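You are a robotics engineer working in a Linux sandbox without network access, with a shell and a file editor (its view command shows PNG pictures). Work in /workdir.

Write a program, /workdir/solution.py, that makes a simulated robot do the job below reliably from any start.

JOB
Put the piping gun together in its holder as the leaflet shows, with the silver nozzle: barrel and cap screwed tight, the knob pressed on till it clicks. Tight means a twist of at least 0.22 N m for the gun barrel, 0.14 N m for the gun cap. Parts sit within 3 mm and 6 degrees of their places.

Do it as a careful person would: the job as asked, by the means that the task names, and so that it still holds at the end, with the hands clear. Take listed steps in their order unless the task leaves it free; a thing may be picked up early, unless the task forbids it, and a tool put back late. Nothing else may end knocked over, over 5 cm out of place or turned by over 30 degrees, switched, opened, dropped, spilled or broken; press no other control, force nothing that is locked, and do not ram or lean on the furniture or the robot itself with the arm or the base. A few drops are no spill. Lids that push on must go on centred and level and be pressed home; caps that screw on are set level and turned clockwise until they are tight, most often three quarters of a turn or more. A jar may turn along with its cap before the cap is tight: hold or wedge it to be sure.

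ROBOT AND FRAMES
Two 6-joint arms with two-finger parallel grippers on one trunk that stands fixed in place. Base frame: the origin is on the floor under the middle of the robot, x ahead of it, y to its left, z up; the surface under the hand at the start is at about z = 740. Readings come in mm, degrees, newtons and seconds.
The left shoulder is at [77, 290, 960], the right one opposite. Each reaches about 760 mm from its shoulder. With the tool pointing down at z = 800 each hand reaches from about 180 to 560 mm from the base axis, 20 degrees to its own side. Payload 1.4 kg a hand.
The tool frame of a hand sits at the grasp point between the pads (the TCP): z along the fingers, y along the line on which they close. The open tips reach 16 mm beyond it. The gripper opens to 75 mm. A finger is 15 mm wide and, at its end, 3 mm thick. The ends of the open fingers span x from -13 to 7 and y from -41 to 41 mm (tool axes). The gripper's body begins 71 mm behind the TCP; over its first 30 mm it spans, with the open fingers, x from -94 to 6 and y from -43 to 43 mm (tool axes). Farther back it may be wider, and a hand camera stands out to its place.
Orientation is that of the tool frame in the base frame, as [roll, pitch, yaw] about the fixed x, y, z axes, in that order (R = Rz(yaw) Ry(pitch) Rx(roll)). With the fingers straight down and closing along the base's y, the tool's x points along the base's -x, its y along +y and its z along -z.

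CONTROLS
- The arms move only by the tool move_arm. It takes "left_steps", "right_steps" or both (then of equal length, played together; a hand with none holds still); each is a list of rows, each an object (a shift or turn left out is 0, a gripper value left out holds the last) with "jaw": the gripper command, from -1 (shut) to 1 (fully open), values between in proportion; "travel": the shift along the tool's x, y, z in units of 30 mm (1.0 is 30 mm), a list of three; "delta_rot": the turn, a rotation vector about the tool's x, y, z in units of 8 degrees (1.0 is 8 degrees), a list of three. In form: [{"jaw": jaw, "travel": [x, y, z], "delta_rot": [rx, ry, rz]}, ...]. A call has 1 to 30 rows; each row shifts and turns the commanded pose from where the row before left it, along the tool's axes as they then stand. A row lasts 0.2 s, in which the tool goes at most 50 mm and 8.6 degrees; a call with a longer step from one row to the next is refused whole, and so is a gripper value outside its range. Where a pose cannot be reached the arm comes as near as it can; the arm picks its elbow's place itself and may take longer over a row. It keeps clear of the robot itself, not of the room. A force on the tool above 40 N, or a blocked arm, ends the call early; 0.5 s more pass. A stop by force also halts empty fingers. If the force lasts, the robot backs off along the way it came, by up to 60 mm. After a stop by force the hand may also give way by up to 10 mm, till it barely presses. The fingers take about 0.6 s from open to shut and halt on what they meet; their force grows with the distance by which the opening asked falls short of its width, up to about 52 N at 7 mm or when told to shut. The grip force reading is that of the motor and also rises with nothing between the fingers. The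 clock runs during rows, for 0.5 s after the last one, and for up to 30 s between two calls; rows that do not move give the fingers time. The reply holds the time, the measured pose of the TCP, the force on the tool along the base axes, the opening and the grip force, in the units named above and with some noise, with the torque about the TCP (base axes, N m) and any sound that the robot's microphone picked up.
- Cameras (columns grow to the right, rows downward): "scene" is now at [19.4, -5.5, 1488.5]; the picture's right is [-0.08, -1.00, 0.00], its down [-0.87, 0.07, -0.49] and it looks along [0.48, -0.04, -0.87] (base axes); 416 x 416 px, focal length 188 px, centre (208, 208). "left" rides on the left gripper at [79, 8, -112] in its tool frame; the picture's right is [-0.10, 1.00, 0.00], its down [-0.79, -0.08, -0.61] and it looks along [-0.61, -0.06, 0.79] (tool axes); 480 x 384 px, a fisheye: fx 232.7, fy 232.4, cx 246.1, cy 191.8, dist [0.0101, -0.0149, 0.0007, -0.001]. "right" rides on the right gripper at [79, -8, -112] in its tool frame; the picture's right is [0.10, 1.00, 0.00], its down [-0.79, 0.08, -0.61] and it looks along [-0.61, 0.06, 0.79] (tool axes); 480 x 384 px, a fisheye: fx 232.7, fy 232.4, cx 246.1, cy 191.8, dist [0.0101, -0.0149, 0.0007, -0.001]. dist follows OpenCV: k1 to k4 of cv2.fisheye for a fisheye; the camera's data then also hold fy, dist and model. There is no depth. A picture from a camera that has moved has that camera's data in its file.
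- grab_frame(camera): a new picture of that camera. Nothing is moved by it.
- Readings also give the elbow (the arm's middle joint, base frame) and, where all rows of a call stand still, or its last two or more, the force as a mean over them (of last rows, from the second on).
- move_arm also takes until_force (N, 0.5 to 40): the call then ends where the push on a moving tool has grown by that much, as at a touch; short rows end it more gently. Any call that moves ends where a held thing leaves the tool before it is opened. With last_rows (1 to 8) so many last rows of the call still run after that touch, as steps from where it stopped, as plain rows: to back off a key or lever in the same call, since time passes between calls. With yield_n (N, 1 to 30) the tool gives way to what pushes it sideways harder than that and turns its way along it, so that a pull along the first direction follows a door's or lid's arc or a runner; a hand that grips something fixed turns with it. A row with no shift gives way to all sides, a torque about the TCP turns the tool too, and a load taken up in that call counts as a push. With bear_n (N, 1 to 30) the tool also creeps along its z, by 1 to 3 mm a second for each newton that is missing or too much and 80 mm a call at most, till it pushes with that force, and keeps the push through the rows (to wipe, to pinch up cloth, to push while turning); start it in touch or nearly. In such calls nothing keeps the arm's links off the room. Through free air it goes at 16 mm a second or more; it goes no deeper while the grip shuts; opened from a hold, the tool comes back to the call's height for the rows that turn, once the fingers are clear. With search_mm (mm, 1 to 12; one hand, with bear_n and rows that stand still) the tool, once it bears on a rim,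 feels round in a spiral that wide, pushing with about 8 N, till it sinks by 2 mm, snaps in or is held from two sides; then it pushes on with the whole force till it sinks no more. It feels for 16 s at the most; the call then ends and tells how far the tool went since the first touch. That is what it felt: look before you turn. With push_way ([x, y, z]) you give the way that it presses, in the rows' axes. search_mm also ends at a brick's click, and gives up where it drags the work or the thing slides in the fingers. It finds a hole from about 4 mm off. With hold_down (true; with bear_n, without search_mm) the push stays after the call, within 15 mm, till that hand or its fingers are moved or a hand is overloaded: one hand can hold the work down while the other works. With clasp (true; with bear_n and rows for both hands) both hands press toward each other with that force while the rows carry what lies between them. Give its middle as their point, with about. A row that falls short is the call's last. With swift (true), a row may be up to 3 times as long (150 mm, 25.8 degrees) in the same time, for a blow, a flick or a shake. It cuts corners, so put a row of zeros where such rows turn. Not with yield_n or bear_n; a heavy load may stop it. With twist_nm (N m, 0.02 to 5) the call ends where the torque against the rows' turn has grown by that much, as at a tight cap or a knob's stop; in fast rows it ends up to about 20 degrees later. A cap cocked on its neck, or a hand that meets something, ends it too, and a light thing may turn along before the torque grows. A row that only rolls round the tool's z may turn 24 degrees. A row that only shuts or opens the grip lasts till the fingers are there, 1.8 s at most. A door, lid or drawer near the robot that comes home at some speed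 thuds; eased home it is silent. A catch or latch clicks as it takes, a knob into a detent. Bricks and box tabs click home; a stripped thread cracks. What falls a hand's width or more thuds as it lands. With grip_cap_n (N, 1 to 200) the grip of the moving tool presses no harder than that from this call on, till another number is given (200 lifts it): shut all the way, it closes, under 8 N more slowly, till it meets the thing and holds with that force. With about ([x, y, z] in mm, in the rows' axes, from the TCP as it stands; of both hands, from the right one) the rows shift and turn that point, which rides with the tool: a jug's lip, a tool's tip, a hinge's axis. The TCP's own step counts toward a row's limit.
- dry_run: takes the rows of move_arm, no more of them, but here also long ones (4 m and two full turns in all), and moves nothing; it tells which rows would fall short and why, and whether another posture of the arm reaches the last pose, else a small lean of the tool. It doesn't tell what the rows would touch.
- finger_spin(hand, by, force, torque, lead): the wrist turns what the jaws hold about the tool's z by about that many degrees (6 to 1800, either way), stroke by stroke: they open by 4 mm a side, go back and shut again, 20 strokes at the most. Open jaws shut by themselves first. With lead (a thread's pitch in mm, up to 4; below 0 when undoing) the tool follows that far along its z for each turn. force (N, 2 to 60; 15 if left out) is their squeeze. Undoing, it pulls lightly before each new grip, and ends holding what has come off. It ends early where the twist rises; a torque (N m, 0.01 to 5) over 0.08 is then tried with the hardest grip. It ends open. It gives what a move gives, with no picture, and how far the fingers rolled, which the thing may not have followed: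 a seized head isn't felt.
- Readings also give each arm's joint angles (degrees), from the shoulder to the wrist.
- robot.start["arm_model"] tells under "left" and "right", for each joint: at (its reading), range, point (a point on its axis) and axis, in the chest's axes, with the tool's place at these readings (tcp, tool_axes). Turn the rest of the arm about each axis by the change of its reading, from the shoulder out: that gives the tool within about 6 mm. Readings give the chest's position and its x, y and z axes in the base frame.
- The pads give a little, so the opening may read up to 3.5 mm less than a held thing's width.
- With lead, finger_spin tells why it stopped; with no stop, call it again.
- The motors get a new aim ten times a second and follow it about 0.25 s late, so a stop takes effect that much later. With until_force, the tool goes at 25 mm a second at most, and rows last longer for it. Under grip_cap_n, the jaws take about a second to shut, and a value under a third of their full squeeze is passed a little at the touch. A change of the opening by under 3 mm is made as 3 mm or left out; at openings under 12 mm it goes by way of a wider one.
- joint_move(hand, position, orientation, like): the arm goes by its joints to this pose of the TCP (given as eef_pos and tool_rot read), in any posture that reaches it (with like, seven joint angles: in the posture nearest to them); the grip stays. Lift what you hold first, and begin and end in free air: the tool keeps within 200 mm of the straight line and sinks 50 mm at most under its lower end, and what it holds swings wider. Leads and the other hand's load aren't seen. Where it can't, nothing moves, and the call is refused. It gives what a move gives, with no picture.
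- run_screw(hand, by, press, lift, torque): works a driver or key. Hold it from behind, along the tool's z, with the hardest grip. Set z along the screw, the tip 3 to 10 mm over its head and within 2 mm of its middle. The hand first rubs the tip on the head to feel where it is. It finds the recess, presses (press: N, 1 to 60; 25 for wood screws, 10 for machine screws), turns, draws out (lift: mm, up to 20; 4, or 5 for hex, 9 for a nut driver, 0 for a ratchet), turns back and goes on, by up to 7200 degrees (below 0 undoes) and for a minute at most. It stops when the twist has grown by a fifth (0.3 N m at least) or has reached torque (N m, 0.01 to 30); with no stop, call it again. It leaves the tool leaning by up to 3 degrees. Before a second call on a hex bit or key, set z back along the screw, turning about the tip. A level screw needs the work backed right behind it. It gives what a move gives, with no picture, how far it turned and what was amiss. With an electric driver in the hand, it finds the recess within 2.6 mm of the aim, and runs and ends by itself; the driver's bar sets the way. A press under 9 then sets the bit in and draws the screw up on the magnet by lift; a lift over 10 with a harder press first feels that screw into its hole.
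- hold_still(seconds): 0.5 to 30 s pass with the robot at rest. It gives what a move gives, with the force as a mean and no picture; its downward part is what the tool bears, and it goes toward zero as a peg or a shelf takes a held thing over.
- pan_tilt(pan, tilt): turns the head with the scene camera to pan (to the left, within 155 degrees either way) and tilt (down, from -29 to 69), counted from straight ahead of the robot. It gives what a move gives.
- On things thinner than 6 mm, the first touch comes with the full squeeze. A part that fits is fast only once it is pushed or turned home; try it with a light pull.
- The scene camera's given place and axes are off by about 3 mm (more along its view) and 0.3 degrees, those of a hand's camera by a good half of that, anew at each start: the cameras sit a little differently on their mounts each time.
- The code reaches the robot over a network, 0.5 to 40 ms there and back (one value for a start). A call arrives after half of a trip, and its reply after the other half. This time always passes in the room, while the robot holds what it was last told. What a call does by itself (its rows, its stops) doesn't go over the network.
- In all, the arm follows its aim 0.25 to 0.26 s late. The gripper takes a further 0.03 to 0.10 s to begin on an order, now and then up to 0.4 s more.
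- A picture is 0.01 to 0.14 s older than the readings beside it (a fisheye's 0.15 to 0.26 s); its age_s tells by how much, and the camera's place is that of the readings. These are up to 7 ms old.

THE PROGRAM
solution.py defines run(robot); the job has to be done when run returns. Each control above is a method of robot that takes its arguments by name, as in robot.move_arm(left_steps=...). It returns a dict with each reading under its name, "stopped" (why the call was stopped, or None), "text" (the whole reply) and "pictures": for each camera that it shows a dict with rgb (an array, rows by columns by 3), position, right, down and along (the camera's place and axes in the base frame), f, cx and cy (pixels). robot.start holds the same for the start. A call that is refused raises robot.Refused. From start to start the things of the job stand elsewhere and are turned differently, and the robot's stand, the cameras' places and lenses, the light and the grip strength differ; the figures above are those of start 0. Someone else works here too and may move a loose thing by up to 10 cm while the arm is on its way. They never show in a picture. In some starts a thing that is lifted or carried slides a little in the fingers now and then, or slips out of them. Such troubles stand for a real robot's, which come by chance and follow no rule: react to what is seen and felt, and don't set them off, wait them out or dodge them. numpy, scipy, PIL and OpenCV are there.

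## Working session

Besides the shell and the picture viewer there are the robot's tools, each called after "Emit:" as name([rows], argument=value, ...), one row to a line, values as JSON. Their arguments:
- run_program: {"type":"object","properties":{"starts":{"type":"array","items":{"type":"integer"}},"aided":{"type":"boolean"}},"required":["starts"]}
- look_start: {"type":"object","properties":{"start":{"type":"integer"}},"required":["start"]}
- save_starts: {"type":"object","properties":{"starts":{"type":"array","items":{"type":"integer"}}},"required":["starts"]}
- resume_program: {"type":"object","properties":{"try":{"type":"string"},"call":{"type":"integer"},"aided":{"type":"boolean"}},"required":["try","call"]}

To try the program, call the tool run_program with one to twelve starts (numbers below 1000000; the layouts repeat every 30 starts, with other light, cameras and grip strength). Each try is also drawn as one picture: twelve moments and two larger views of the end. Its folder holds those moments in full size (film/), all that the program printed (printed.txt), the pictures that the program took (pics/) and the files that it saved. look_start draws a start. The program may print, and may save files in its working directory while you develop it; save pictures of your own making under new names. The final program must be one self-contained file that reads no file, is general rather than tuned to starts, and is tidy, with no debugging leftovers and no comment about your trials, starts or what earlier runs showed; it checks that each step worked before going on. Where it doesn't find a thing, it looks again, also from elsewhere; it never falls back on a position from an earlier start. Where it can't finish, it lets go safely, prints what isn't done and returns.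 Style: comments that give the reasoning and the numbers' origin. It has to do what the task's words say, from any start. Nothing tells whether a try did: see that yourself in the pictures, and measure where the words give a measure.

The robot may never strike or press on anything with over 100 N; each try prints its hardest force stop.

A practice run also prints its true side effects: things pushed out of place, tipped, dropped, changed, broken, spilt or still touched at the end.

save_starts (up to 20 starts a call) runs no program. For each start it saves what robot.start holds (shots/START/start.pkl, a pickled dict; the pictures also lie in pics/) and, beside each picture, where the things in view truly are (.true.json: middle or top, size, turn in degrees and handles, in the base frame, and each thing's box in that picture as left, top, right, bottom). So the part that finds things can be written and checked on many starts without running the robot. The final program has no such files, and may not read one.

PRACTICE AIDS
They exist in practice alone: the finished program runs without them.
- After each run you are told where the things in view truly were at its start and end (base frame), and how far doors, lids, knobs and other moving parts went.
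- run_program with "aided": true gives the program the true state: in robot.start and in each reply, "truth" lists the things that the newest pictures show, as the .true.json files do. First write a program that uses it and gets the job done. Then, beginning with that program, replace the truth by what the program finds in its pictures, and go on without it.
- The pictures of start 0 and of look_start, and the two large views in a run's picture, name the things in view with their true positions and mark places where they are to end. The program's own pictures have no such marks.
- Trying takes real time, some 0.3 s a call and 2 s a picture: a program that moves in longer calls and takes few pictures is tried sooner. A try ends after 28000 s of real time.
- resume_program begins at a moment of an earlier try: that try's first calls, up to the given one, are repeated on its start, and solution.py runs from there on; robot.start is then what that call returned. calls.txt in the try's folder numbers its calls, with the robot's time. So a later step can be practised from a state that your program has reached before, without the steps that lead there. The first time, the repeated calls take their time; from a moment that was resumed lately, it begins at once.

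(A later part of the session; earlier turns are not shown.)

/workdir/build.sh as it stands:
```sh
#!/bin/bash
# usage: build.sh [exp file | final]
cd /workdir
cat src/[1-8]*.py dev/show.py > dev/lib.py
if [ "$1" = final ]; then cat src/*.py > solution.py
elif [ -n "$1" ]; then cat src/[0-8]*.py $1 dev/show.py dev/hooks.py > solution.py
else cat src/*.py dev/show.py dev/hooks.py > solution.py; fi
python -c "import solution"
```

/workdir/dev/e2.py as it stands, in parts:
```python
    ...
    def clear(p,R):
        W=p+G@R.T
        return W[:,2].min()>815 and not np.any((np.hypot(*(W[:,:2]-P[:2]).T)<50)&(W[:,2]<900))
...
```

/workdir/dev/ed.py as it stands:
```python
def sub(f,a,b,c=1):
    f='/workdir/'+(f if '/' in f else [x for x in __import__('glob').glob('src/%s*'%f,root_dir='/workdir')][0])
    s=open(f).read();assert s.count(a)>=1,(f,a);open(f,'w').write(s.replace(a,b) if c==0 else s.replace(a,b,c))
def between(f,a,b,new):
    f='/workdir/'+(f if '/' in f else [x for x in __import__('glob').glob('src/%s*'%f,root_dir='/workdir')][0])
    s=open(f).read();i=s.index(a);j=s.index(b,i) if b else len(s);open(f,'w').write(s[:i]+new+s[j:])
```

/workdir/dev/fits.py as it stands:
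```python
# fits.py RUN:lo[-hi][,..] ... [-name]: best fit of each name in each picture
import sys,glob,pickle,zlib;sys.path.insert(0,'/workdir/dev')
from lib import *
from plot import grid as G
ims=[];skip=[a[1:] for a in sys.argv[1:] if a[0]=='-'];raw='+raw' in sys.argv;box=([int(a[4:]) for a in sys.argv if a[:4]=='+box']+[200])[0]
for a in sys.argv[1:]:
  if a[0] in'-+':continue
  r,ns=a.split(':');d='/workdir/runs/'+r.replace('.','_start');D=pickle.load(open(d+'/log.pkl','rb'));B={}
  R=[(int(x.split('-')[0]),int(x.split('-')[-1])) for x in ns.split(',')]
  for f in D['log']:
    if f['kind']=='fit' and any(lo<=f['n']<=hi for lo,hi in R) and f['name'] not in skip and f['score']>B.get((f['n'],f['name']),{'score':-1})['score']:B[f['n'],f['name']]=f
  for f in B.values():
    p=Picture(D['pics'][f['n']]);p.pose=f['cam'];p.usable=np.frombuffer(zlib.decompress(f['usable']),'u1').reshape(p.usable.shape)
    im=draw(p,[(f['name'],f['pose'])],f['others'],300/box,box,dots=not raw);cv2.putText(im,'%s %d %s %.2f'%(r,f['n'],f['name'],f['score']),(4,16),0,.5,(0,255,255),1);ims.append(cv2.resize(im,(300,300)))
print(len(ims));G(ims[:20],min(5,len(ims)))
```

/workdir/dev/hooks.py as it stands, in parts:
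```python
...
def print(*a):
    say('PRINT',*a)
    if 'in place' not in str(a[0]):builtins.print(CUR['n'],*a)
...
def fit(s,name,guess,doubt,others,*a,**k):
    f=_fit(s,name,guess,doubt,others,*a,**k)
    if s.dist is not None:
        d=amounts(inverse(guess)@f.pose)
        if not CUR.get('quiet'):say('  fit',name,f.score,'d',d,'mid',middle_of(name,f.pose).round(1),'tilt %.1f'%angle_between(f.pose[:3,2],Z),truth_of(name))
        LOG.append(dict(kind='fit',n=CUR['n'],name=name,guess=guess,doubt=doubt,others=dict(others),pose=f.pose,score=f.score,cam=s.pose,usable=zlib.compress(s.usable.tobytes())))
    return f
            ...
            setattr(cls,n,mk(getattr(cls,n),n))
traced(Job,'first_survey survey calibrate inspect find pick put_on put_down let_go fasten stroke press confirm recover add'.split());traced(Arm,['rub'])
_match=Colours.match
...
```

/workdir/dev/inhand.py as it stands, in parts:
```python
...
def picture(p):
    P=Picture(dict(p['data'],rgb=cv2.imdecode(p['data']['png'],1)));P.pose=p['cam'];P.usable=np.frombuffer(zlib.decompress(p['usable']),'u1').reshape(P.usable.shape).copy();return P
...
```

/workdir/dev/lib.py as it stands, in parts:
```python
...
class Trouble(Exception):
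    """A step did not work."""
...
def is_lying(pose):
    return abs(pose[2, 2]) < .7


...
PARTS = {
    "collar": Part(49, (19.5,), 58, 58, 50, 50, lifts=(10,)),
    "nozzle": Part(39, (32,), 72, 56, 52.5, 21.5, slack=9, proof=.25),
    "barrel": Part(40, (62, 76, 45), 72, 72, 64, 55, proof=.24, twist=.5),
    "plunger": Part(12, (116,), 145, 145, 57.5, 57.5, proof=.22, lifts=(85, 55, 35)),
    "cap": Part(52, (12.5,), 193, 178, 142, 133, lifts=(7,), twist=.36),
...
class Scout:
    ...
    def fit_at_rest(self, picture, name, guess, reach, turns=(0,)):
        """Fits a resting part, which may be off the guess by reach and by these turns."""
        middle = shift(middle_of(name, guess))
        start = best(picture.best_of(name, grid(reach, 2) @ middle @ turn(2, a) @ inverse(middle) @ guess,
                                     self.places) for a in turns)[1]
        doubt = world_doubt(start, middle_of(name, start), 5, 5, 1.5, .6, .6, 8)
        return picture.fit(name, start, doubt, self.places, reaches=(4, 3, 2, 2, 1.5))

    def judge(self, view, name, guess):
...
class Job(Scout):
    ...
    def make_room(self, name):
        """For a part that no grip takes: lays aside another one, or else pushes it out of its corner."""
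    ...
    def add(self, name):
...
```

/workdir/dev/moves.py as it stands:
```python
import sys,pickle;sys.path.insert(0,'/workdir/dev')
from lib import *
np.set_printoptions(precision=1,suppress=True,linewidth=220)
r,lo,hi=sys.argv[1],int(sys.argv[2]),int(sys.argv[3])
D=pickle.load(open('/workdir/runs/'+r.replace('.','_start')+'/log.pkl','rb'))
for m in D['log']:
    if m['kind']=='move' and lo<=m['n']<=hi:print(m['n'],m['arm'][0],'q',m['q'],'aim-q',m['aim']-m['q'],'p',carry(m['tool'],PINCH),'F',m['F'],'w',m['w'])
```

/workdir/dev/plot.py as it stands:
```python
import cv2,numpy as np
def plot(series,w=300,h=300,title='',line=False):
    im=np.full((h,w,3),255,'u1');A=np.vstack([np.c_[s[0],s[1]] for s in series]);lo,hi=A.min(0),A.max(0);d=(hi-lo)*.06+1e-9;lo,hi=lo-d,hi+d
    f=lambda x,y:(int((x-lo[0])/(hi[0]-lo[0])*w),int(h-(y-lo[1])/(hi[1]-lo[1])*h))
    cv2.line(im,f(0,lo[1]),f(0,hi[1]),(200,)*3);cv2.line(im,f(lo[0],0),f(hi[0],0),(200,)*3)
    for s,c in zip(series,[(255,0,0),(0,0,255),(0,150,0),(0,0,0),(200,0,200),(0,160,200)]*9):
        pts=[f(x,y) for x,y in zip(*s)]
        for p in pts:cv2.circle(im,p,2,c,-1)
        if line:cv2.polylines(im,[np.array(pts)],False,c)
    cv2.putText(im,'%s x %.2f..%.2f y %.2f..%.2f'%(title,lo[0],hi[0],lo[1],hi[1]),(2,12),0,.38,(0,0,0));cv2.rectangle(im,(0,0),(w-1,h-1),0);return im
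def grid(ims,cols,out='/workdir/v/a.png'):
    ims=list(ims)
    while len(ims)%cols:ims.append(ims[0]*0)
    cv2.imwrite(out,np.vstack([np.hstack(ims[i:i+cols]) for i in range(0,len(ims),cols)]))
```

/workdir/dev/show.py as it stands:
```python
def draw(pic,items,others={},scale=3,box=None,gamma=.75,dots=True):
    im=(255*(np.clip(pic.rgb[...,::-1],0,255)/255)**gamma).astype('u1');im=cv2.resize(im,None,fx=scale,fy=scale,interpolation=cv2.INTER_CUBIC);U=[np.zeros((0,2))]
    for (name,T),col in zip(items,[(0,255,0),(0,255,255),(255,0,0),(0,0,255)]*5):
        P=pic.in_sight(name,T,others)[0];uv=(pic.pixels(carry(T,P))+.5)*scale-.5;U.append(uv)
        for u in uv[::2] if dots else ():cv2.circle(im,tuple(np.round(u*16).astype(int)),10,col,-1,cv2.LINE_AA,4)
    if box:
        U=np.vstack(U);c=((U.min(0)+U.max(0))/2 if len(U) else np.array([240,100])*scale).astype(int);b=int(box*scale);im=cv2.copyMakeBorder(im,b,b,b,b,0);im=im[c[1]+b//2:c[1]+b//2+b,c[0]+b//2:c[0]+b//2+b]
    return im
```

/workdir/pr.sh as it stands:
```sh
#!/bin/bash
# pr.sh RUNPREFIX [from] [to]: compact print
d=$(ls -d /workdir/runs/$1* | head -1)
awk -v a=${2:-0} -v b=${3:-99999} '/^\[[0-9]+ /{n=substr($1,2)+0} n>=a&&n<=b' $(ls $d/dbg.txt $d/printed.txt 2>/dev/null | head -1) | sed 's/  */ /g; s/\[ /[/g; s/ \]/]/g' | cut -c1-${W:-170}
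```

```bash
cd /workdir && python dev/moves.py 031.121 172 181; W=190 ./pr.sh 031_start121 172 186 | grep '\. nozzle\|fit nozzle\|confirm' | tail -9; W=100 ./pr.sh 031_start140 115 200 | grep -B1 'recognise nozzle None' | grep around;  python dev/fits.py 031.140:118,121,136,145,160,163,181,190,193 031.121:183-186 -holder +raw +box110
```

```text
172 l q [ 38.7  26.5 106.6  23.5  90.   -1.3] aim-q [ 0.2  0.6 -0.2  0.1  0.1  0.3] p [384.7  52.6 819. ] F [0.5, 0.4, 0.3] w 37.7
173 l q [ 38.7  26.6 106.6  23.2  90.   -1.3] aim-q [ 0.2  0.7  0.  -0.1  0.1  0.3] p [385.5  51.9 818.6] F [1.2, -1.0, 1.4] w 37.7
174 l q [ 38.7  26.4 107.2  22.5  90.   -1.3] aim-q [ 0.1  1.  -0.   0.3  0.1  0.2] p [385.1  52.3 817.3] F [-2.8, 1.2, 3.3] w 37.7
175 l q [ 38.7  26.4 107.2  22.5  90.   -1.3] aim-q [0.1 1.3 0.4 1.2 0.1 0.2] p [384.9  52.3 817.4] F [1.5, -1.4, 3.9] w 37.7
176 l q [ 38.7  26.3 107.5  22.2  90.   -1.3] aim-q [0.1 1.6 0.7 2.  0.1 0.2] p [384.6  52.5 816.8] F [0.1, -0.6, 4.2] w 37.7
177 l q [ 38.7  26.  107.9  21.7  90.   -1.3] aim-q [ 0.   0.3 -0.3  0.5  0.   0. ] p [385.2  52.  818. ] F [1.7, -0.7, 1.2] w 37.7
178 l q [ 38.7  25.7 107.6  22.2  90.5  -1.2] aim-q [-0.1 -0.  -0.   0.   0.   0.1] p [386.5  53.  821. ] F [-3.3, 1.1, 0.4] w 46.8
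179 l q [ 38.7  25.7 107.5  22.3  90.5  -1.2] aim-q [ 0.   0.   0.1 -0.1  0.   0. ] p [386.4  53.  821.3] F [-1.1, -0.4, 0.1] w 46.8
180 l q [ 38.7  25.7 107.5  22.3  90.5  -1.2] aim-q [0. 0. 0. 0. 0. 0.] p [386.4  53.  821.3] F [0.5, -0.2, 0.1] w 46.8
181 l q [ 38.9  25.9 107.3  22.7  90.6  -1.2] aim-q [-0.2 -0.3  0.2 -0.3 -0.1  0. ] p [385.4  52.7 820.2] F [0.0, 0.2, 0.6] w 60.8
[174 257] . nozzle [1.2 -1.2 50.7] tilt [-0.7 0.6] spin 0.1 lead [-3.7 2. -6.6] F [-2.8, 1.2, 3.3] Mz -0.03 w 37.70 29.70
[175 258] . nozzle [1. -1.2 50.8] tilt [-0.7 0.6] spin 0.1 lead [-10.1 7.3 -11.1] F [1.5, -1.4, 3.9] Mz 0.00 w 37.70 30.10
[176 259] . nozzle [0.7 -1. 50.2] tilt [-0.8 0.6] spin 0.1 lead [-14.9 11.3 -14.6] F [0.1, -0.6, 4.2] Mz -0.03 w 37.70 30.20
[177 260] . nozzle [1.6 -1.7 51.3] tilt [-1.2 1.] spin 0.1 lead [-0.8 0.7 -1.1] F [1.7, -0.7, 1.2] Mz 0.04 w 37.70 29.80
[178 261] . nozzle [3. -0.5 54.4] tilt [-1.5 0.6] spin 0.4 lead [0.8 0.7 0.3] F [-3.3, 1.1, 0.4] Mz 0.03 w 46.80 0.30
[179 262] . nozzle [2.9 -0.5 54.6] tilt [-1.4 0.6] spin 0.4 lead [0.1 0. -0.3] F [-1.1, -0.4, 0.1] Mz 0.00 w 46.80 0.10
[182 265] > confirm nozzle 24.00
[186 270] fit nozzle 0.99 d [-0.1 -0.14 -0.74 0.28 0.05 0.] mid [385.1 53. 779.3] tilt 0.3 [385.0, 50.0, 778.0] yaw 15.0 tilt 0
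[186 270] < confirm True
10
```

View /workdir/v/a.png

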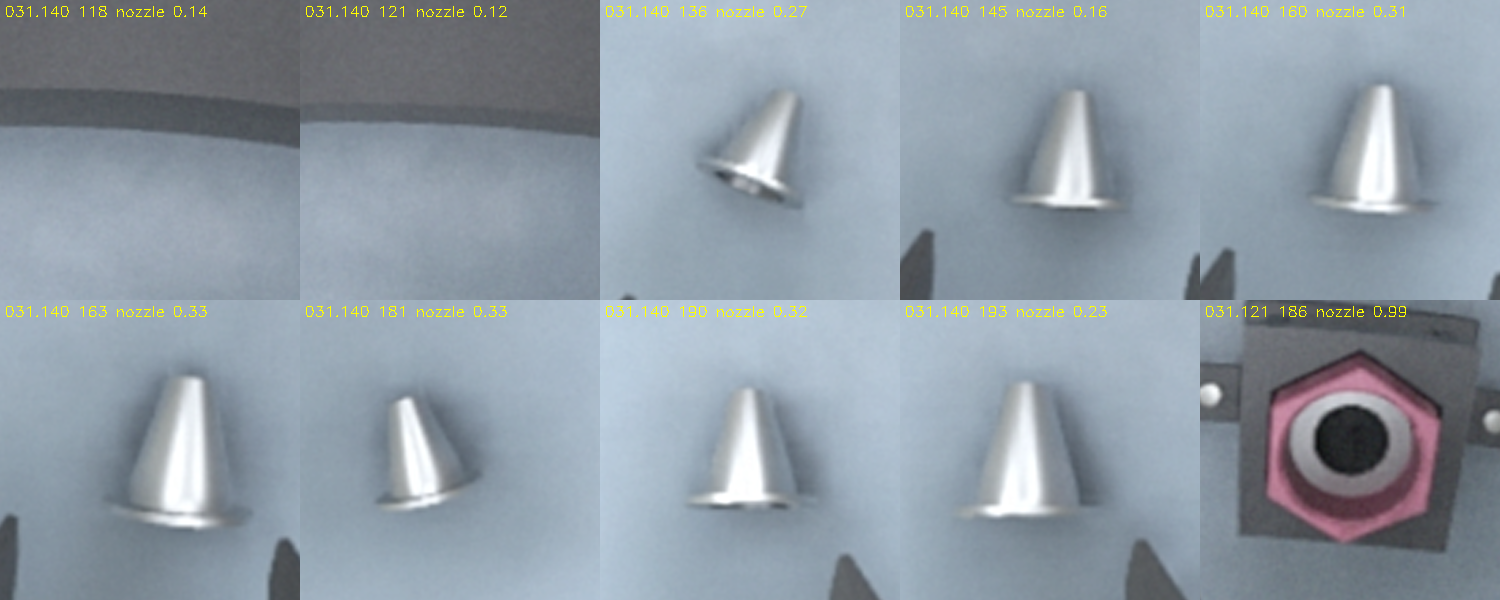

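```bash
cd /workdir && PYTHONPATH=dev python - <<'E'
from ed import *
sub('80','''        return picture.fit(name, start, doubt, self.places, reaches=(4, 3, 2, 2, 1.5))
''','''        fit = picture.fit(name, start, doubt, self.places, reaches=(4, 3, 2, 2, 1.5))
        if name == "nozzle" and is_lying(start):     # its flanks, a third of its edges, mirror the table
            fit.score *= 1.5
        return fit
''')
sub('dev/hooks.py','confirm recover add','confirm recover add make_room')
E
cat > exp/nudge.py <<'E'


# ======== experiment: no grip at first; push it or lay another part aside
_pick,_way=Job.pick,Job.in_the_way
TRIED=set();BUSY=[]
def pick_x(s,name):
    if name in TRIED or BUSY:return _pick(s,name)
    TRIED.add(name);BUSY.append(1)
    try:s.make_room(name)
    finally:BUSY.clear()
    raise Trouble('test room for the '+name)
def way_x(s,name):
    if not BUSY:return _way(s,name)
    loose=[o for o in s.places if o not in('holder',name,*s.done)]
    rng=np.random.default_rng(int(abs(s.arms[0].q).sum()*1000+abs(s.arms[1].q).sum()*1000))
    return loose[rng.integers(len(loose))] if loose and rng.random()<.4 else None
Job.pick=pick_x;Job.in_the_way=way_x


def run(robot):
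    job = Job(robot)
    for step in (job.assemble, job.withdraw):
        try:
            step()
        except (Trouble, robot.Refused) as trouble:
            print(f"Stopped: {trouble}.")
    left = [name for name in PARTS if name not in job.done]
    print(f"Not done: {', '.join(left)}." if left else "The piping gun is put together.")
E
cat /tmp/f2a.txt /tmp/f2b.txt; ./build.sh exp/nudge.py
```

```text
0 collar NONEnudge [481. 102. 764.] [0.5 0.9 0. ] [(0, 6), ('holder', 42)]
```

Emit:
run_program(starts=[149,67,140,126,150,153], aided=true)

```text
start 149: the program ran to its end; ended at 1114 s after 784 calls; force stops 0; side effects: none; picture: runs/032_start149/film.png
truly, at the start (base frame, mm): gun collar middle [227.0, 260.0, 752.0], turned 168.0 degrees; round nozzle middle [269.0, 63.0, 757.0], turned 25.0 degrees; gun plunger middle [260.0, 172.0, 807.0], turned -2.0 degrees; dose sleeve middle [559.0, 140.0, 751.0], turned 56.0 degrees; gun barrel middle [457.0, 24.0, 760.0], turned -99.0 degrees; gun cap middle [448.0, -89.0, 749.0], turned 115.0 degrees; gun knob middle [519.0, -64.0, 752.0], turned -170.0 degrees; star nozzle middle [375.0, 254.0, 762.0], turned -90.0 degrees; nozzle block middle [375.0, 290.0, 750.0], turned -90.0 degrees; mill crank middle [290.0, 590.0, 749.0], turned 0.0 degrees
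truly, at the end (base frame, mm): gun collar middle [385.0, 100.0, 802.0], turned 148.0 degrees; dose sleeve middle [386.0, 100.0, 902.0], turned -14.0 degrees; gun barrel middle [385.0, 100.0, 840.0], turned 104.0 degrees; gun cap middle [385.0, 100.0, 882.0], turned 114.0 degrees; gun knob middle [386.0, 100.0, 935.0], turned -142.0 degrees; mill crank middle [290.0, 590.0, 749.0], turned 0.0 degrees; thumb nut middle [280.0, 675.0, 748.0], turned -90.0 degrees; long shaft roller middle [403.0, 632.0, 770.0], turned 16.0 degrees; thumb nut middle [280.0, 735.0, 748.0], turned -90.0 degrees; nozzle block middle [375.0, 290.0, 750.0], turned -90.0 degrees; star nozzle middle [375.0, 254.0, 762.0], turned -90.0 degrees; roller rest middle [445.0, 655.0, 747.0], turned -90.0 degrees; short shaft roller middle [487.0, 655.0, 770.0], turned 1.0 degrees
66 Trouble: no free way for the arm.
140 Trouble: test room for the nozzle.
200 Trouble: test room for the barrel.
378 Trouble: test room for the plunger.
462 Trouble: test room for the cap.
647 Trouble: test room for the sleeve.
712 Trouble: test room for the knob.
784 The piping gun is put together.

start 67: the program ran to its end; ended at 1207 s after 864 calls; force stops 0; side effects: none; picture: runs/032_start67/film.png
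truly, at the start (base frame, mm): gun collar middle [226.0, 4.0, 752.0], turned 164.0 degrees; round nozzle middle [237.0, -82.0, 757.0], turned 139.0 degrees; gun plunger middle [546.0, -50.0, 807.0], turned -179.0 degrees; dose sleeve middle [528.0, -148.0, 751.0], turned 116.0 degrees; gun barrel middle [444.0, -11.0, 760.0], turned 101.0 degrees; gun cap middle [432.0, -192.0, 749.0], turned 106.0 degrees; gun knob middle [562.0, -248.0, 752.0], turned 5.0 degrees; star nozzle middle [375.0, 104.0, 762.0], turned -90.0 degrees; nozzle block middle [375.0, 140.0, 750.0], turned -90.0 degrees; mill crank middle [290.0, 440.0, 749.0], turned 0.0 degrees; leaflet middle [723.0, -12.0, 873.0], turned -89.0 degrees
truly, at the end (base frame, mm): gun collar middle [385.0, -50.0, 802.0], turned 88.0 degrees; round nozzle middle [385.0, -50.0, 778.0], turned -57.0 degrees; gun plunger middle [385.0, -50.0, 865.0], turned -162.0 degrees; dose sleeve middle [385.0, -50.0, 902.0], turned 151.0 degrees; gun barrel middle [385.0, -50.0, 840.0], turned -132.0 degrees; gun cap middle [385.0, -50.0, 882.0], turned 179.0 degrees; gun knob middle [385.0, -50.0, 935.0], turned 22.0 degrees; thumb nut middle [280.0, 525.0, 748.0], turned -90.0 degrees; mill crank middle [290.0, 440.0, 749.0], turned 0.0 degrees; thumb nut middle [280.0, 585.0, 748.0], turned -90.0 degrees; long shaft roller middle [403.0, 482.0, 770.0], turned 16.0 degrees; roller rest middle [445.0, 505.0, 747.0], turned -90.0 degrees; short shaft roller middle [487.0, 505.0, 770.0], turned 1.0 degrees; flour drawer middle [315.0, 870.0, 761.0], turned -90.0 degrees
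79 Trouble: test room for the collar.
152 Trouble: test room for the nozzle.
170 Trouble: the nozzle is no longer there.
266 Trouble: test room for the barrel.
454 Trouble: test room for the plunger.
520 Trouble: test room for the cap.
538 Trouble: stopped in row 4 (right hand): the held thing left the tool; the commanded pose is now the measured one.
724 Trouble: test room for the sleeve.
793 Trouble: test room for the knob.
864 The piping gun is put together.

start 140: the program ran to its end; ended at 1116 s after 814 calls; force stops 0; side effects: none; picture: runs/032_start140/film.png
truly, at the start (base frame, mm): gun collar middle [505.0, -72.0, 752.0], turned -76.0 degrees; round nozzle middle [375.0, -151.0, 757.0], turned 163.0 degrees; gun plunger middle [554.0, 8.0, 807.0], turned 157.0 degrees; dose sleeve middle [220.0, -321.0, 751.0], turned -158.0 degrees; gun barrel middle [242.0, -157.0, 760.0], turned 81.0 degrees; gun cap middle [365.0, -271.0, 749.0], turned 15.0 degrees; gun knob middle [299.0, -52.0, 752.0], turned 10.0 degrees; star nozzle middle [375.0, 104.0, 762.0], turned -90.0 degrees; nozzle block middle [375.0, 140.0, 750.0], turned -90.0 degrees
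truly, at the end (base frame, mm): gun collar middle [385.0, -50.0, 802.0], turned -32.0 degrees; gun plunger middle [384.0, -50.0, 865.0], turned 123.0 degrees; dose sleeve middle [385.0, -50.0, 902.0], turned -65.0 degrees; gun barrel middle [385.0, -50.0, 840.0], turned -140.0 degrees; gun cap middle [385.0, -50.0, 882.0], turned 40.0 degrees; gun knob middle [384.0, -50.0, 935.0], turned 77.0 degrees; thumb nut middle [280.0, 525.0, 748.0], turned -90.0 degrees; thumb nut middle [280.0, 585.0, 748.0], turned -90.0 degrees; mill crank middle [290.0, 440.0, 749.0], turned 0.0 degrees; long shaft roller middle [403.0, 482.0, 770.0], turned 16.0 degrees; roller rest middle [445.0, 505.0, 747.0], turned -90.0 degrees; short shaft roller middle [487.0, 505.0, 770.0], turned 1.0 degrees; flour drawer middle [315.0, 870.0, 761.0], turned -90.0 degrees
76 Trouble: test room for the collar.
136 Trouble: test room for the nozzle.
227 Trouble: test room for the barrel.
402 Trouble: test room for the plunger.
490 Trouble: test room for the cap.
677 Trouble: test room for the sleeve.
742 Trouble: test room for the knob.
814 The piping gun is put together.

start 126: the program ran to its end; ended at 1134 s after 830 calls; force stops 0; side effects: none; picture: runs/032_start126/film.png
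truly, at the start (base frame, mm): gun collar middle [259.0, 166.0, 752.0], turned -59.0 degrees; round nozzle middle [587.0, 93.0, 757.0], turned 11.0 degrees; gun plunger middle [296.0, -152.0, 807.0], turned 18.0 degrees; dose sleeve middle [408.0, -85.0, 751.0], turned -145.0 degrees; gun barrel middle [565.0, -37.0, 760.0], turned 59.0 degrees; gun cap middle [526.0, -134.0, 749.0], turned 13.0 degrees; gun knob middle [261.0, 25.0, 752.0], turned 96.0 degrees; star nozzle middle [425.0, 154.0, 762.0], turned -90.0 degrees; nozzle block middle [425.0, 190.0, 750.0], turned -90.0 degrees; mill crank middle [340.0, 490.0, 749.0], turned 0.0 degrees
truly, at the end (base frame, mm): gun collar middle [435.0, 1.0, 802.0], turned -90.0 degrees; gun plunger middle [434.0, 1.0, 865.0], turned 64.0 degrees; dose sleeve middle [434.0, 1.0, 902.0], turned 158.0 degrees; gun barrel middle [435.0, 1.0, 840.0], turned 131.0 degrees; gun cap middle [435.0, 1.0, 882.0], turned 55.0 degrees; gun knob middle [434.0, 1.0, 935.0], turned -167.0 degrees; thumb nut middle [330.0, 575.0, 748.0], turned -90.0 degrees; mill crank middle [340.0, 490.0, 749.0], turned 0.0 degrees; thumb nut middle [330.0, 635.0, 748.0], turned -90.0 degrees; long shaft roller middle [453.0, 532.0, 770.0], turned 16.0 degrees; roller rest middle [495.0, 555.0, 747.0], turned -90.0 degrees; short shaft roller middle [537.0, 555.0, 770.0], turned 1.0 degrees; nozzle block middle [425.0, 190.0, 750.0], turned -90.0 degrees
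58 Trouble: test room for the collar.
119 Trouble: test room for the nozzle.
226 Trouble: test room for the barrel.
416 Trouble: test room for the plunger.
478 Trouble: the hand meets something.
695 Trouble: test room for the sleeve.
757 Trouble: test room for the knob.
830 The piping gun is put together.

start 150: the program ran to its end; ended at 1158 s after 856 calls; force stops 0; side effects: none; picture: runs/032_start150/film.png
truly, at the start (base frame, mm): gun collar middle [531.0, 153.0, 752.0], turned -12.0 degrees; round nozzle middle [599.0, 1.0, 757.0], turned -54.0 degrees; gun plunger middle [312.0, -96.0, 807.0], turned -128.0 degrees; dose sleeve middle [399.0, -133.0, 751.0], turned -141.0 degrees; gun barrel middle [289.0, 85.0, 760.0], turned -85.0 degrees; gun cap middle [374.0, -243.0, 749.0], turned 12.0 degrees; gun knob middle [538.0, -53.0, 752.0], turned -97.0 degrees; star nozzle middle [425.0, 154.0, 762.0], turned -90.0 degrees; nozzle block middle [425.0, 190.0, 750.0], turned -90.0 degrees; mill crank middle [340.0, 490.0, 749.0], turned 0.0 degrees
truly, at the end (base frame, mm): gun collar middle [435.0, 0.0, 802.0], turned -32.0 degrees; gun plunger middle [435.0, 0.0, 865.0], turned -132.0 degrees; dose sleeve middle [435.0, -1.0, 902.0], turned -151.0 degrees; gun barrel middle [435.0, 0.0, 840.0], turned 126.0 degrees; gun cap middle [435.0, 0.0, 882.0], turned 70.0 degrees; gun knob middle [435.0, 0.0, 935.0], turned -98.0 degrees; thumb nut middle [330.0, 575.0, 748.0], turned -90.0 degrees; mill crank middle [340.0, 490.0, 749.0], turned 0.0 degrees; thumb nut middle [330.0, 635.0, 748.0], turned -90.0 degrees; long shaft roller middle [453.0, 532.0, 770.0], turned 16.0 degrees; roller rest middle [495.0, 555.0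, 747.0], turned -90.0 degrees; short shaft roller middle [537.0, 555.0, 770.0], turned 1.0 degrees
82 Trouble: test room for the collar.
94 Trouble: the collar is no longer there.
150 Trouble: test room for the nozzle.
242 Trouble: test room for the barrel.
453 Trouble: test room for the plunger.
520 Trouble: test room for the cap.
717 Trouble: test room for the sleeve.
784 Trouble: test room for the knob.
856 The piping gun is put together.

start 153: the program ran to its end; ended at 1357 s after 716 calls; force stops 0; side effects: none; picture: runs/032_start153/film.png
truly, at the start (base frame, mm): gun collar middle [289.0, 327.0, 752.0], turned -89.0 degrees; round nozzle middle [257.0, -18.0, 757.0], turned -74.0 degrees; gun plunger middle [463.0, -245.0, 807.0], turned 172.0 degrees; dose sleeve middle [222.0, -92.0, 751.0], turned 59.0 degrees; gun barrel middle [529.0, 105.0, 760.0], turned 64.0 degrees; gun cap middle [402.0, -128.0, 749.0], turned -121.0 degrees; gun knob middle [280.0, 187.0, 752.0], turned 20.0 degrees; star nozzle middle [375.0, 204.0, 762.0], turned -90.0 degrees; nozzle block middle [375.0, 240.0, 750.0], turned -90.0 degrees; mill crank middle [290.0, 540.0, 749.0], turned 0.0 degrees; long shaft roller middle [403.0, 582.0, 770.0], turned 16.0 degrees; thumb nut middle [280.0, 625.0, 748.0], turned -90.0 degrees; roller rest middle [445.0, 605.0, 747.0], turned -90.0 degrees
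truly, at the end (base frame, mm): gun collar middle [385.0, 50.0, 802.0], turned -150.0 degrees; round nozzle middle [385.0, 49.0, 778.0], turned -56.0 degrees; gun plunger middle [355.0, -244.0, 807.0], turned 172.0 degrees; dose sleeve middle [222.0, -92.0, 751.0], turned 59.0 degrees; gun barrel middle [431.0, 220.0, 778.0], turned -143.0 degrees; gun cap middle [402.0, -128.0, 749.0], turned -121.0 degrees; gun knob middle [280.0, 187.0, 752.0], turned 20.0 degrees; mill crank middle [290.0, 540.0, 749.0], turned 0.0 degrees; thumb nut middle [280.0, 625.0, 748.0], turned -90.0 degrees; long shaft roller middle [403.0, 582.0, 770.0], turned 16.0 degrees; thumb nut middle [280.0, 685.0, 748.0], turned -90.0 degrees; roller rest middle [445.0, 605.0, 747.0], turned -90.0 degrees; short shaft roller middle [487.0, 605.0, 770.0], turned 1.0 degrees; nozzle block middle [375.0, 240.0, 750.0], turned -90.0 degrees; star nozzle middle [375.0, 204.0, 763.0], turned -89.0 degrees
80 Trouble: test room for the collar.
147 Trouble: test room for the nozzle.
213 Trouble: test room for the barrel.
236 Trouble: stopped in row 10 (left hand): the held thing left the tool; the commanded pose is now the measured one.
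300 Trouble: the barrel is no longer there.
364 Trouble: the barrel is nowhere to be seen.
411 Trouble: the barrel is no longer there.
487 Trouble: the barrel is nowhere to be seen.
554 Trouble: the barrel is nowhere to be seen.
624 Trouble: the barrel is nowhere to be seen.
700 Trouble: the barrel is nowhere to be seen.
715 Trouble: the barrel is no longer there.
715 Stopped: the barrel could not be fitted.
716 Not done: barrel, plunger, cap, sleeve, knob.
```

```bash
cd /workdir && W=150 ./pr.sh 032_start153 228 420 | grep -v 'fit holder\|< add\|PRINT\|SNAP\|!! \|> recover\|> add\|> find\|> survey\|] \. \|load \|> rub\|inspect' | sed 's/ d \[[^]]*\]//' | head -40; W=150 ./pr.sh 032_start149 48 80 | grep -v 'fit holder\|< add\|PRINT\|SNAP\|!! \|around' | sed 's/ d \[[^]]*\]//' | head -24; python dev/fits.py 032.153:238-300 -holder +raw +box240; cat /tmp/f2a.txt /tmp/f2b.txt
```

```text
[229 346] fit barrel 0.58 mid [522.6 144.2 759.1] tilt 89.8 [515.0, 140.0, 760.0] yaw -47.0 tilt 90
[235 353] fit barrel 0.60 mid [519.2 144.8 798.4] tilt 90.6 [511.0, 141.0, 799.0] yaw -45.0 tilt 91
[235 353] fit barrel 0.60 mid [519.2 144.8 798.4] tilt 90.6 [511.0, 141.0, 799.0] yaw -45.0 tilt 91
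[235 353] > put_on left
[235 353] > put_down left
[236 361] < put_down TROUBLE stopped in row 10 (left hand): the held thing left the tool; the commanded pose is now the measured one
[236 361] < put_on TROUBLE stopped in row 10 (left hand): the held thing left the tool; the commanded pose is now the measured one
[247 378] recognise barrel None truth [431.0, 220.0, 778.0] yaw -143.0 tilt 63
[250 383] recognise barrel None truth [431.0, 220.0, 778.0] yaw -143.0 tilt 63
[253 387] recognise barrel None truth [431.0, 220.0, 778.0] yaw -143.0 tilt 63
[256 393] recognise barrel None truth [431.0, 220.0, 778.0] yaw -143.0 tilt 63
[259 398] recognise barrel None truth [431.0, 220.0, 778.0] yaw -143.0 tilt 63
[262 404] around 0.75 overlap 0.81
[262 404] recognise barrel [465.6 233.7 784.7] tilt 0 head 37 truth [431.0, 220.0, 778.0] yaw -143.0 tilt 63
[265 410] recognise barrel None truth [431.0, 220.0, 778.0] yaw -143.0 tilt 63
[268 415] recognise barrel None truth [431.0, 220.0, 778.0] yaw -143.0 tilt 63
[271 420] recognise barrel None truth [431.0, 220.0, 778.0] yaw -143.0 tilt 63
[277 429] recognise barrel None truth [431.0, 220.0, 778.0] yaw -143.0 tilt 63
[280 435] recognise barrel None truth [431.0, 220.0, 778.0] yaw -143.0 tilt 63
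[288 457] recognise barrel None truth [431.0, 220.0, 778.0] yaw -143.0 tilt 63
[291 465] recognise barrel None truth [431.0, 220.0, 778.0] yaw -143.0 tilt 63
[297 475] around 0.64 overlap 0.96
[297 475] recognise barrel [437.1 224.3 760.] tilt 90 head 17 truth [431.0, 220.0, 778.0] yaw -143.0 tilt 63
[297 475] > pick barrel
[300 485] fit barrel 0.06 mid [434.1 219.7 759.5] tilt 90.1 [431.0, 220.0, 778.0] yaw -143.0 tilt 63
[300 485] < pick TROUBLE the barrel is no longer there
[309 500] recognise barrel None truth [431.0, 220.0, 778.0] yaw -143.0 tilt 63
[312 506] recognise barrel None truth [431.0, 220.0, 778.0] yaw -143.0 tilt 63
[315 511] recognise barrel None truth [431.0, 220.0, 778.0] yaw -143.0 tilt 63
[318 518] recognise barrel None truth [431.0, 220.0, 778.0] yaw -143.0 tilt 63
[329 545] recognise barrel None truth [431.0, 220.0, 778.0] yaw -143.0 tilt 63
[332 551] recognise barrel None truth [431.0, 220.0, 778.0] yaw -143.0 tilt 63
[338 564] recognise barrel None truth [431.0, 220.0, 778.0] yaw -143.0 tilt 63
[341 570] recognise barrel None truth [431.0, 220.0, 778.0] yaw -143.0 tilt 63
[349 590] recognise barrel None truth [431.0, 220.0, 778.0] yaw -143.0 tilt 63
[352 597] recognise barrel None truth [431.0, 220.0, 778.0] yaw -143.0 tilt 63
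[358 607] recognise barrel None truth [431.0, 220.0, 778.0] yaw -143.0 tilt 63
[361 615] recognise barrel None truth [431.0, 220.0, 778.0] yaw -143.0 tilt 63
[364 620] < find TROUBLE the barrel is nowhere to be seen
[373 637] recognise barrel None truth [431.0, 220.0, 778.0] yaw -143.0 tilt 63
[49 101] > inspect collar
[52 106] recognise collar [233.3 262. 749.9] tilt 0 head -136 truth [227.0, 260.0, 752.0] yaw 168.0 tilt 0
[52 106] < inspect True
[52 106] > pick collar
[52 106] > make_room collar
[52 106] > inspect barrel
[55 111] recognise barrel [464.5 23.8 760.6] tilt 90 head -100 truth [457.0, 24.0, 760.0] yaw -99.0 tilt 90
[55 111] < inspect True
[55 111] > pick barrel
[58 118] fit barrel 0.38 mid [463.3 22.4 760.1] tilt 90.2 [457.0, 24.0, 760.0] yaw -99.0 tilt 90
[61 120] fit barrel 0.49 mid [463.2 22.7 760.] tilt 90.3 [457.0, 24.0, 760.0] yaw -99.0 tilt 90
[66 127] fit barrel 0.56 mid [462.9 23. 799.3] tilt 90.8 [457.0, 24.0, 799.0] yaw -50.0 tilt 90
[66 127] fit barrel 0.56 mid [462.9 22.9 799.3] tilt 90.8 [457.0, 24.0, 799.0] yaw -50.0 tilt 90
[66 127] load barrel moved [-0.4 0.6 0. -0. 0.2 0.1] 
[66 127] > put_down left
[66 127] < put_down TROUBLE no free way for the arm
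[66 127] < make_room TROUBLE no free way for the arm
[66 127] < pick TROUBLE no free way for the arm
[66 127] > recover collar
[68 138] > put_down left
[72 152] fit barrel 0.56 mid [552.9 322.9 807.1] tilt 89.5 [544.0, 321.0, 807.0] yaw -178.0 tilt 89
[72 152] fit barrel 0.57 mid [552.9 322.9 807.2] tilt 89.5 [544.0, 321.0, 807.0] yaw -178.0 tilt 89
[72 152] load barrel moved [-0.1 0.1 0.2 0. 0.1 -0.1] 
[78 157] sink barrel left gap -0.99 away -0.14 side -1.42 pitch 19 Fz 3.20
15
13 barrel NONE!! [672. -72. 760.] [ 0.3 -1.  -0. ] [(1, 23), ('plunger', 81)]
20 barrel NONEnudge?? [ 190. -121.  760.] [ 0.2  1.  -0. ] [('robot', 29), ('knob', 73)]
collar {'': 178, 'tight': 2}
nozzle {'': 60}
barrel {'': 163, 'TURN': 13, 'tight': 2, 'NONE!!': 1, 'NONEnudge??': 1}
plunger {'': 60}
cap {'': 60}
sleeve {'': 60}
knob {'': 60}
0 collar NONEnudge [481. 102. 764.] [0.5 0.9 0. ] [(0, 6), ('holder', 42)]
14 collar SPARE [531. 112. 751.] [ 0.  0. -1.] [('holder', 27), ('cap', 56)]
21 collar NONE!! [515.  81. 764.] [0. 1. 0.] [(0, 8), ('barrel', 21)]
21 nozzle NONE!! [ 502. -126.  752.] [-0.5 -0.8  0.4] [('plunger', 4), ('holder', 5)]
collar {'': 33, 'NONEnudge': 1, 'TURN': 24, 'SPARE': 1, 'NONE!!': 1}
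nozzle {'': 55, 'TURN': 3, 'tight': 1, 'NONE!!': 1}
barrel {'TURN': 5, '': 54, 'tight': 1}
plunger {'': 40, 'TURN': 20}
cap {'TURN': 18, '': 40, 'TURNtight': 2}
sleeve {'': 46, 'TURN': 12, 'TURNtight': 1, 'tight': 1}
knob {'': 48, 'TURN': 12}
```

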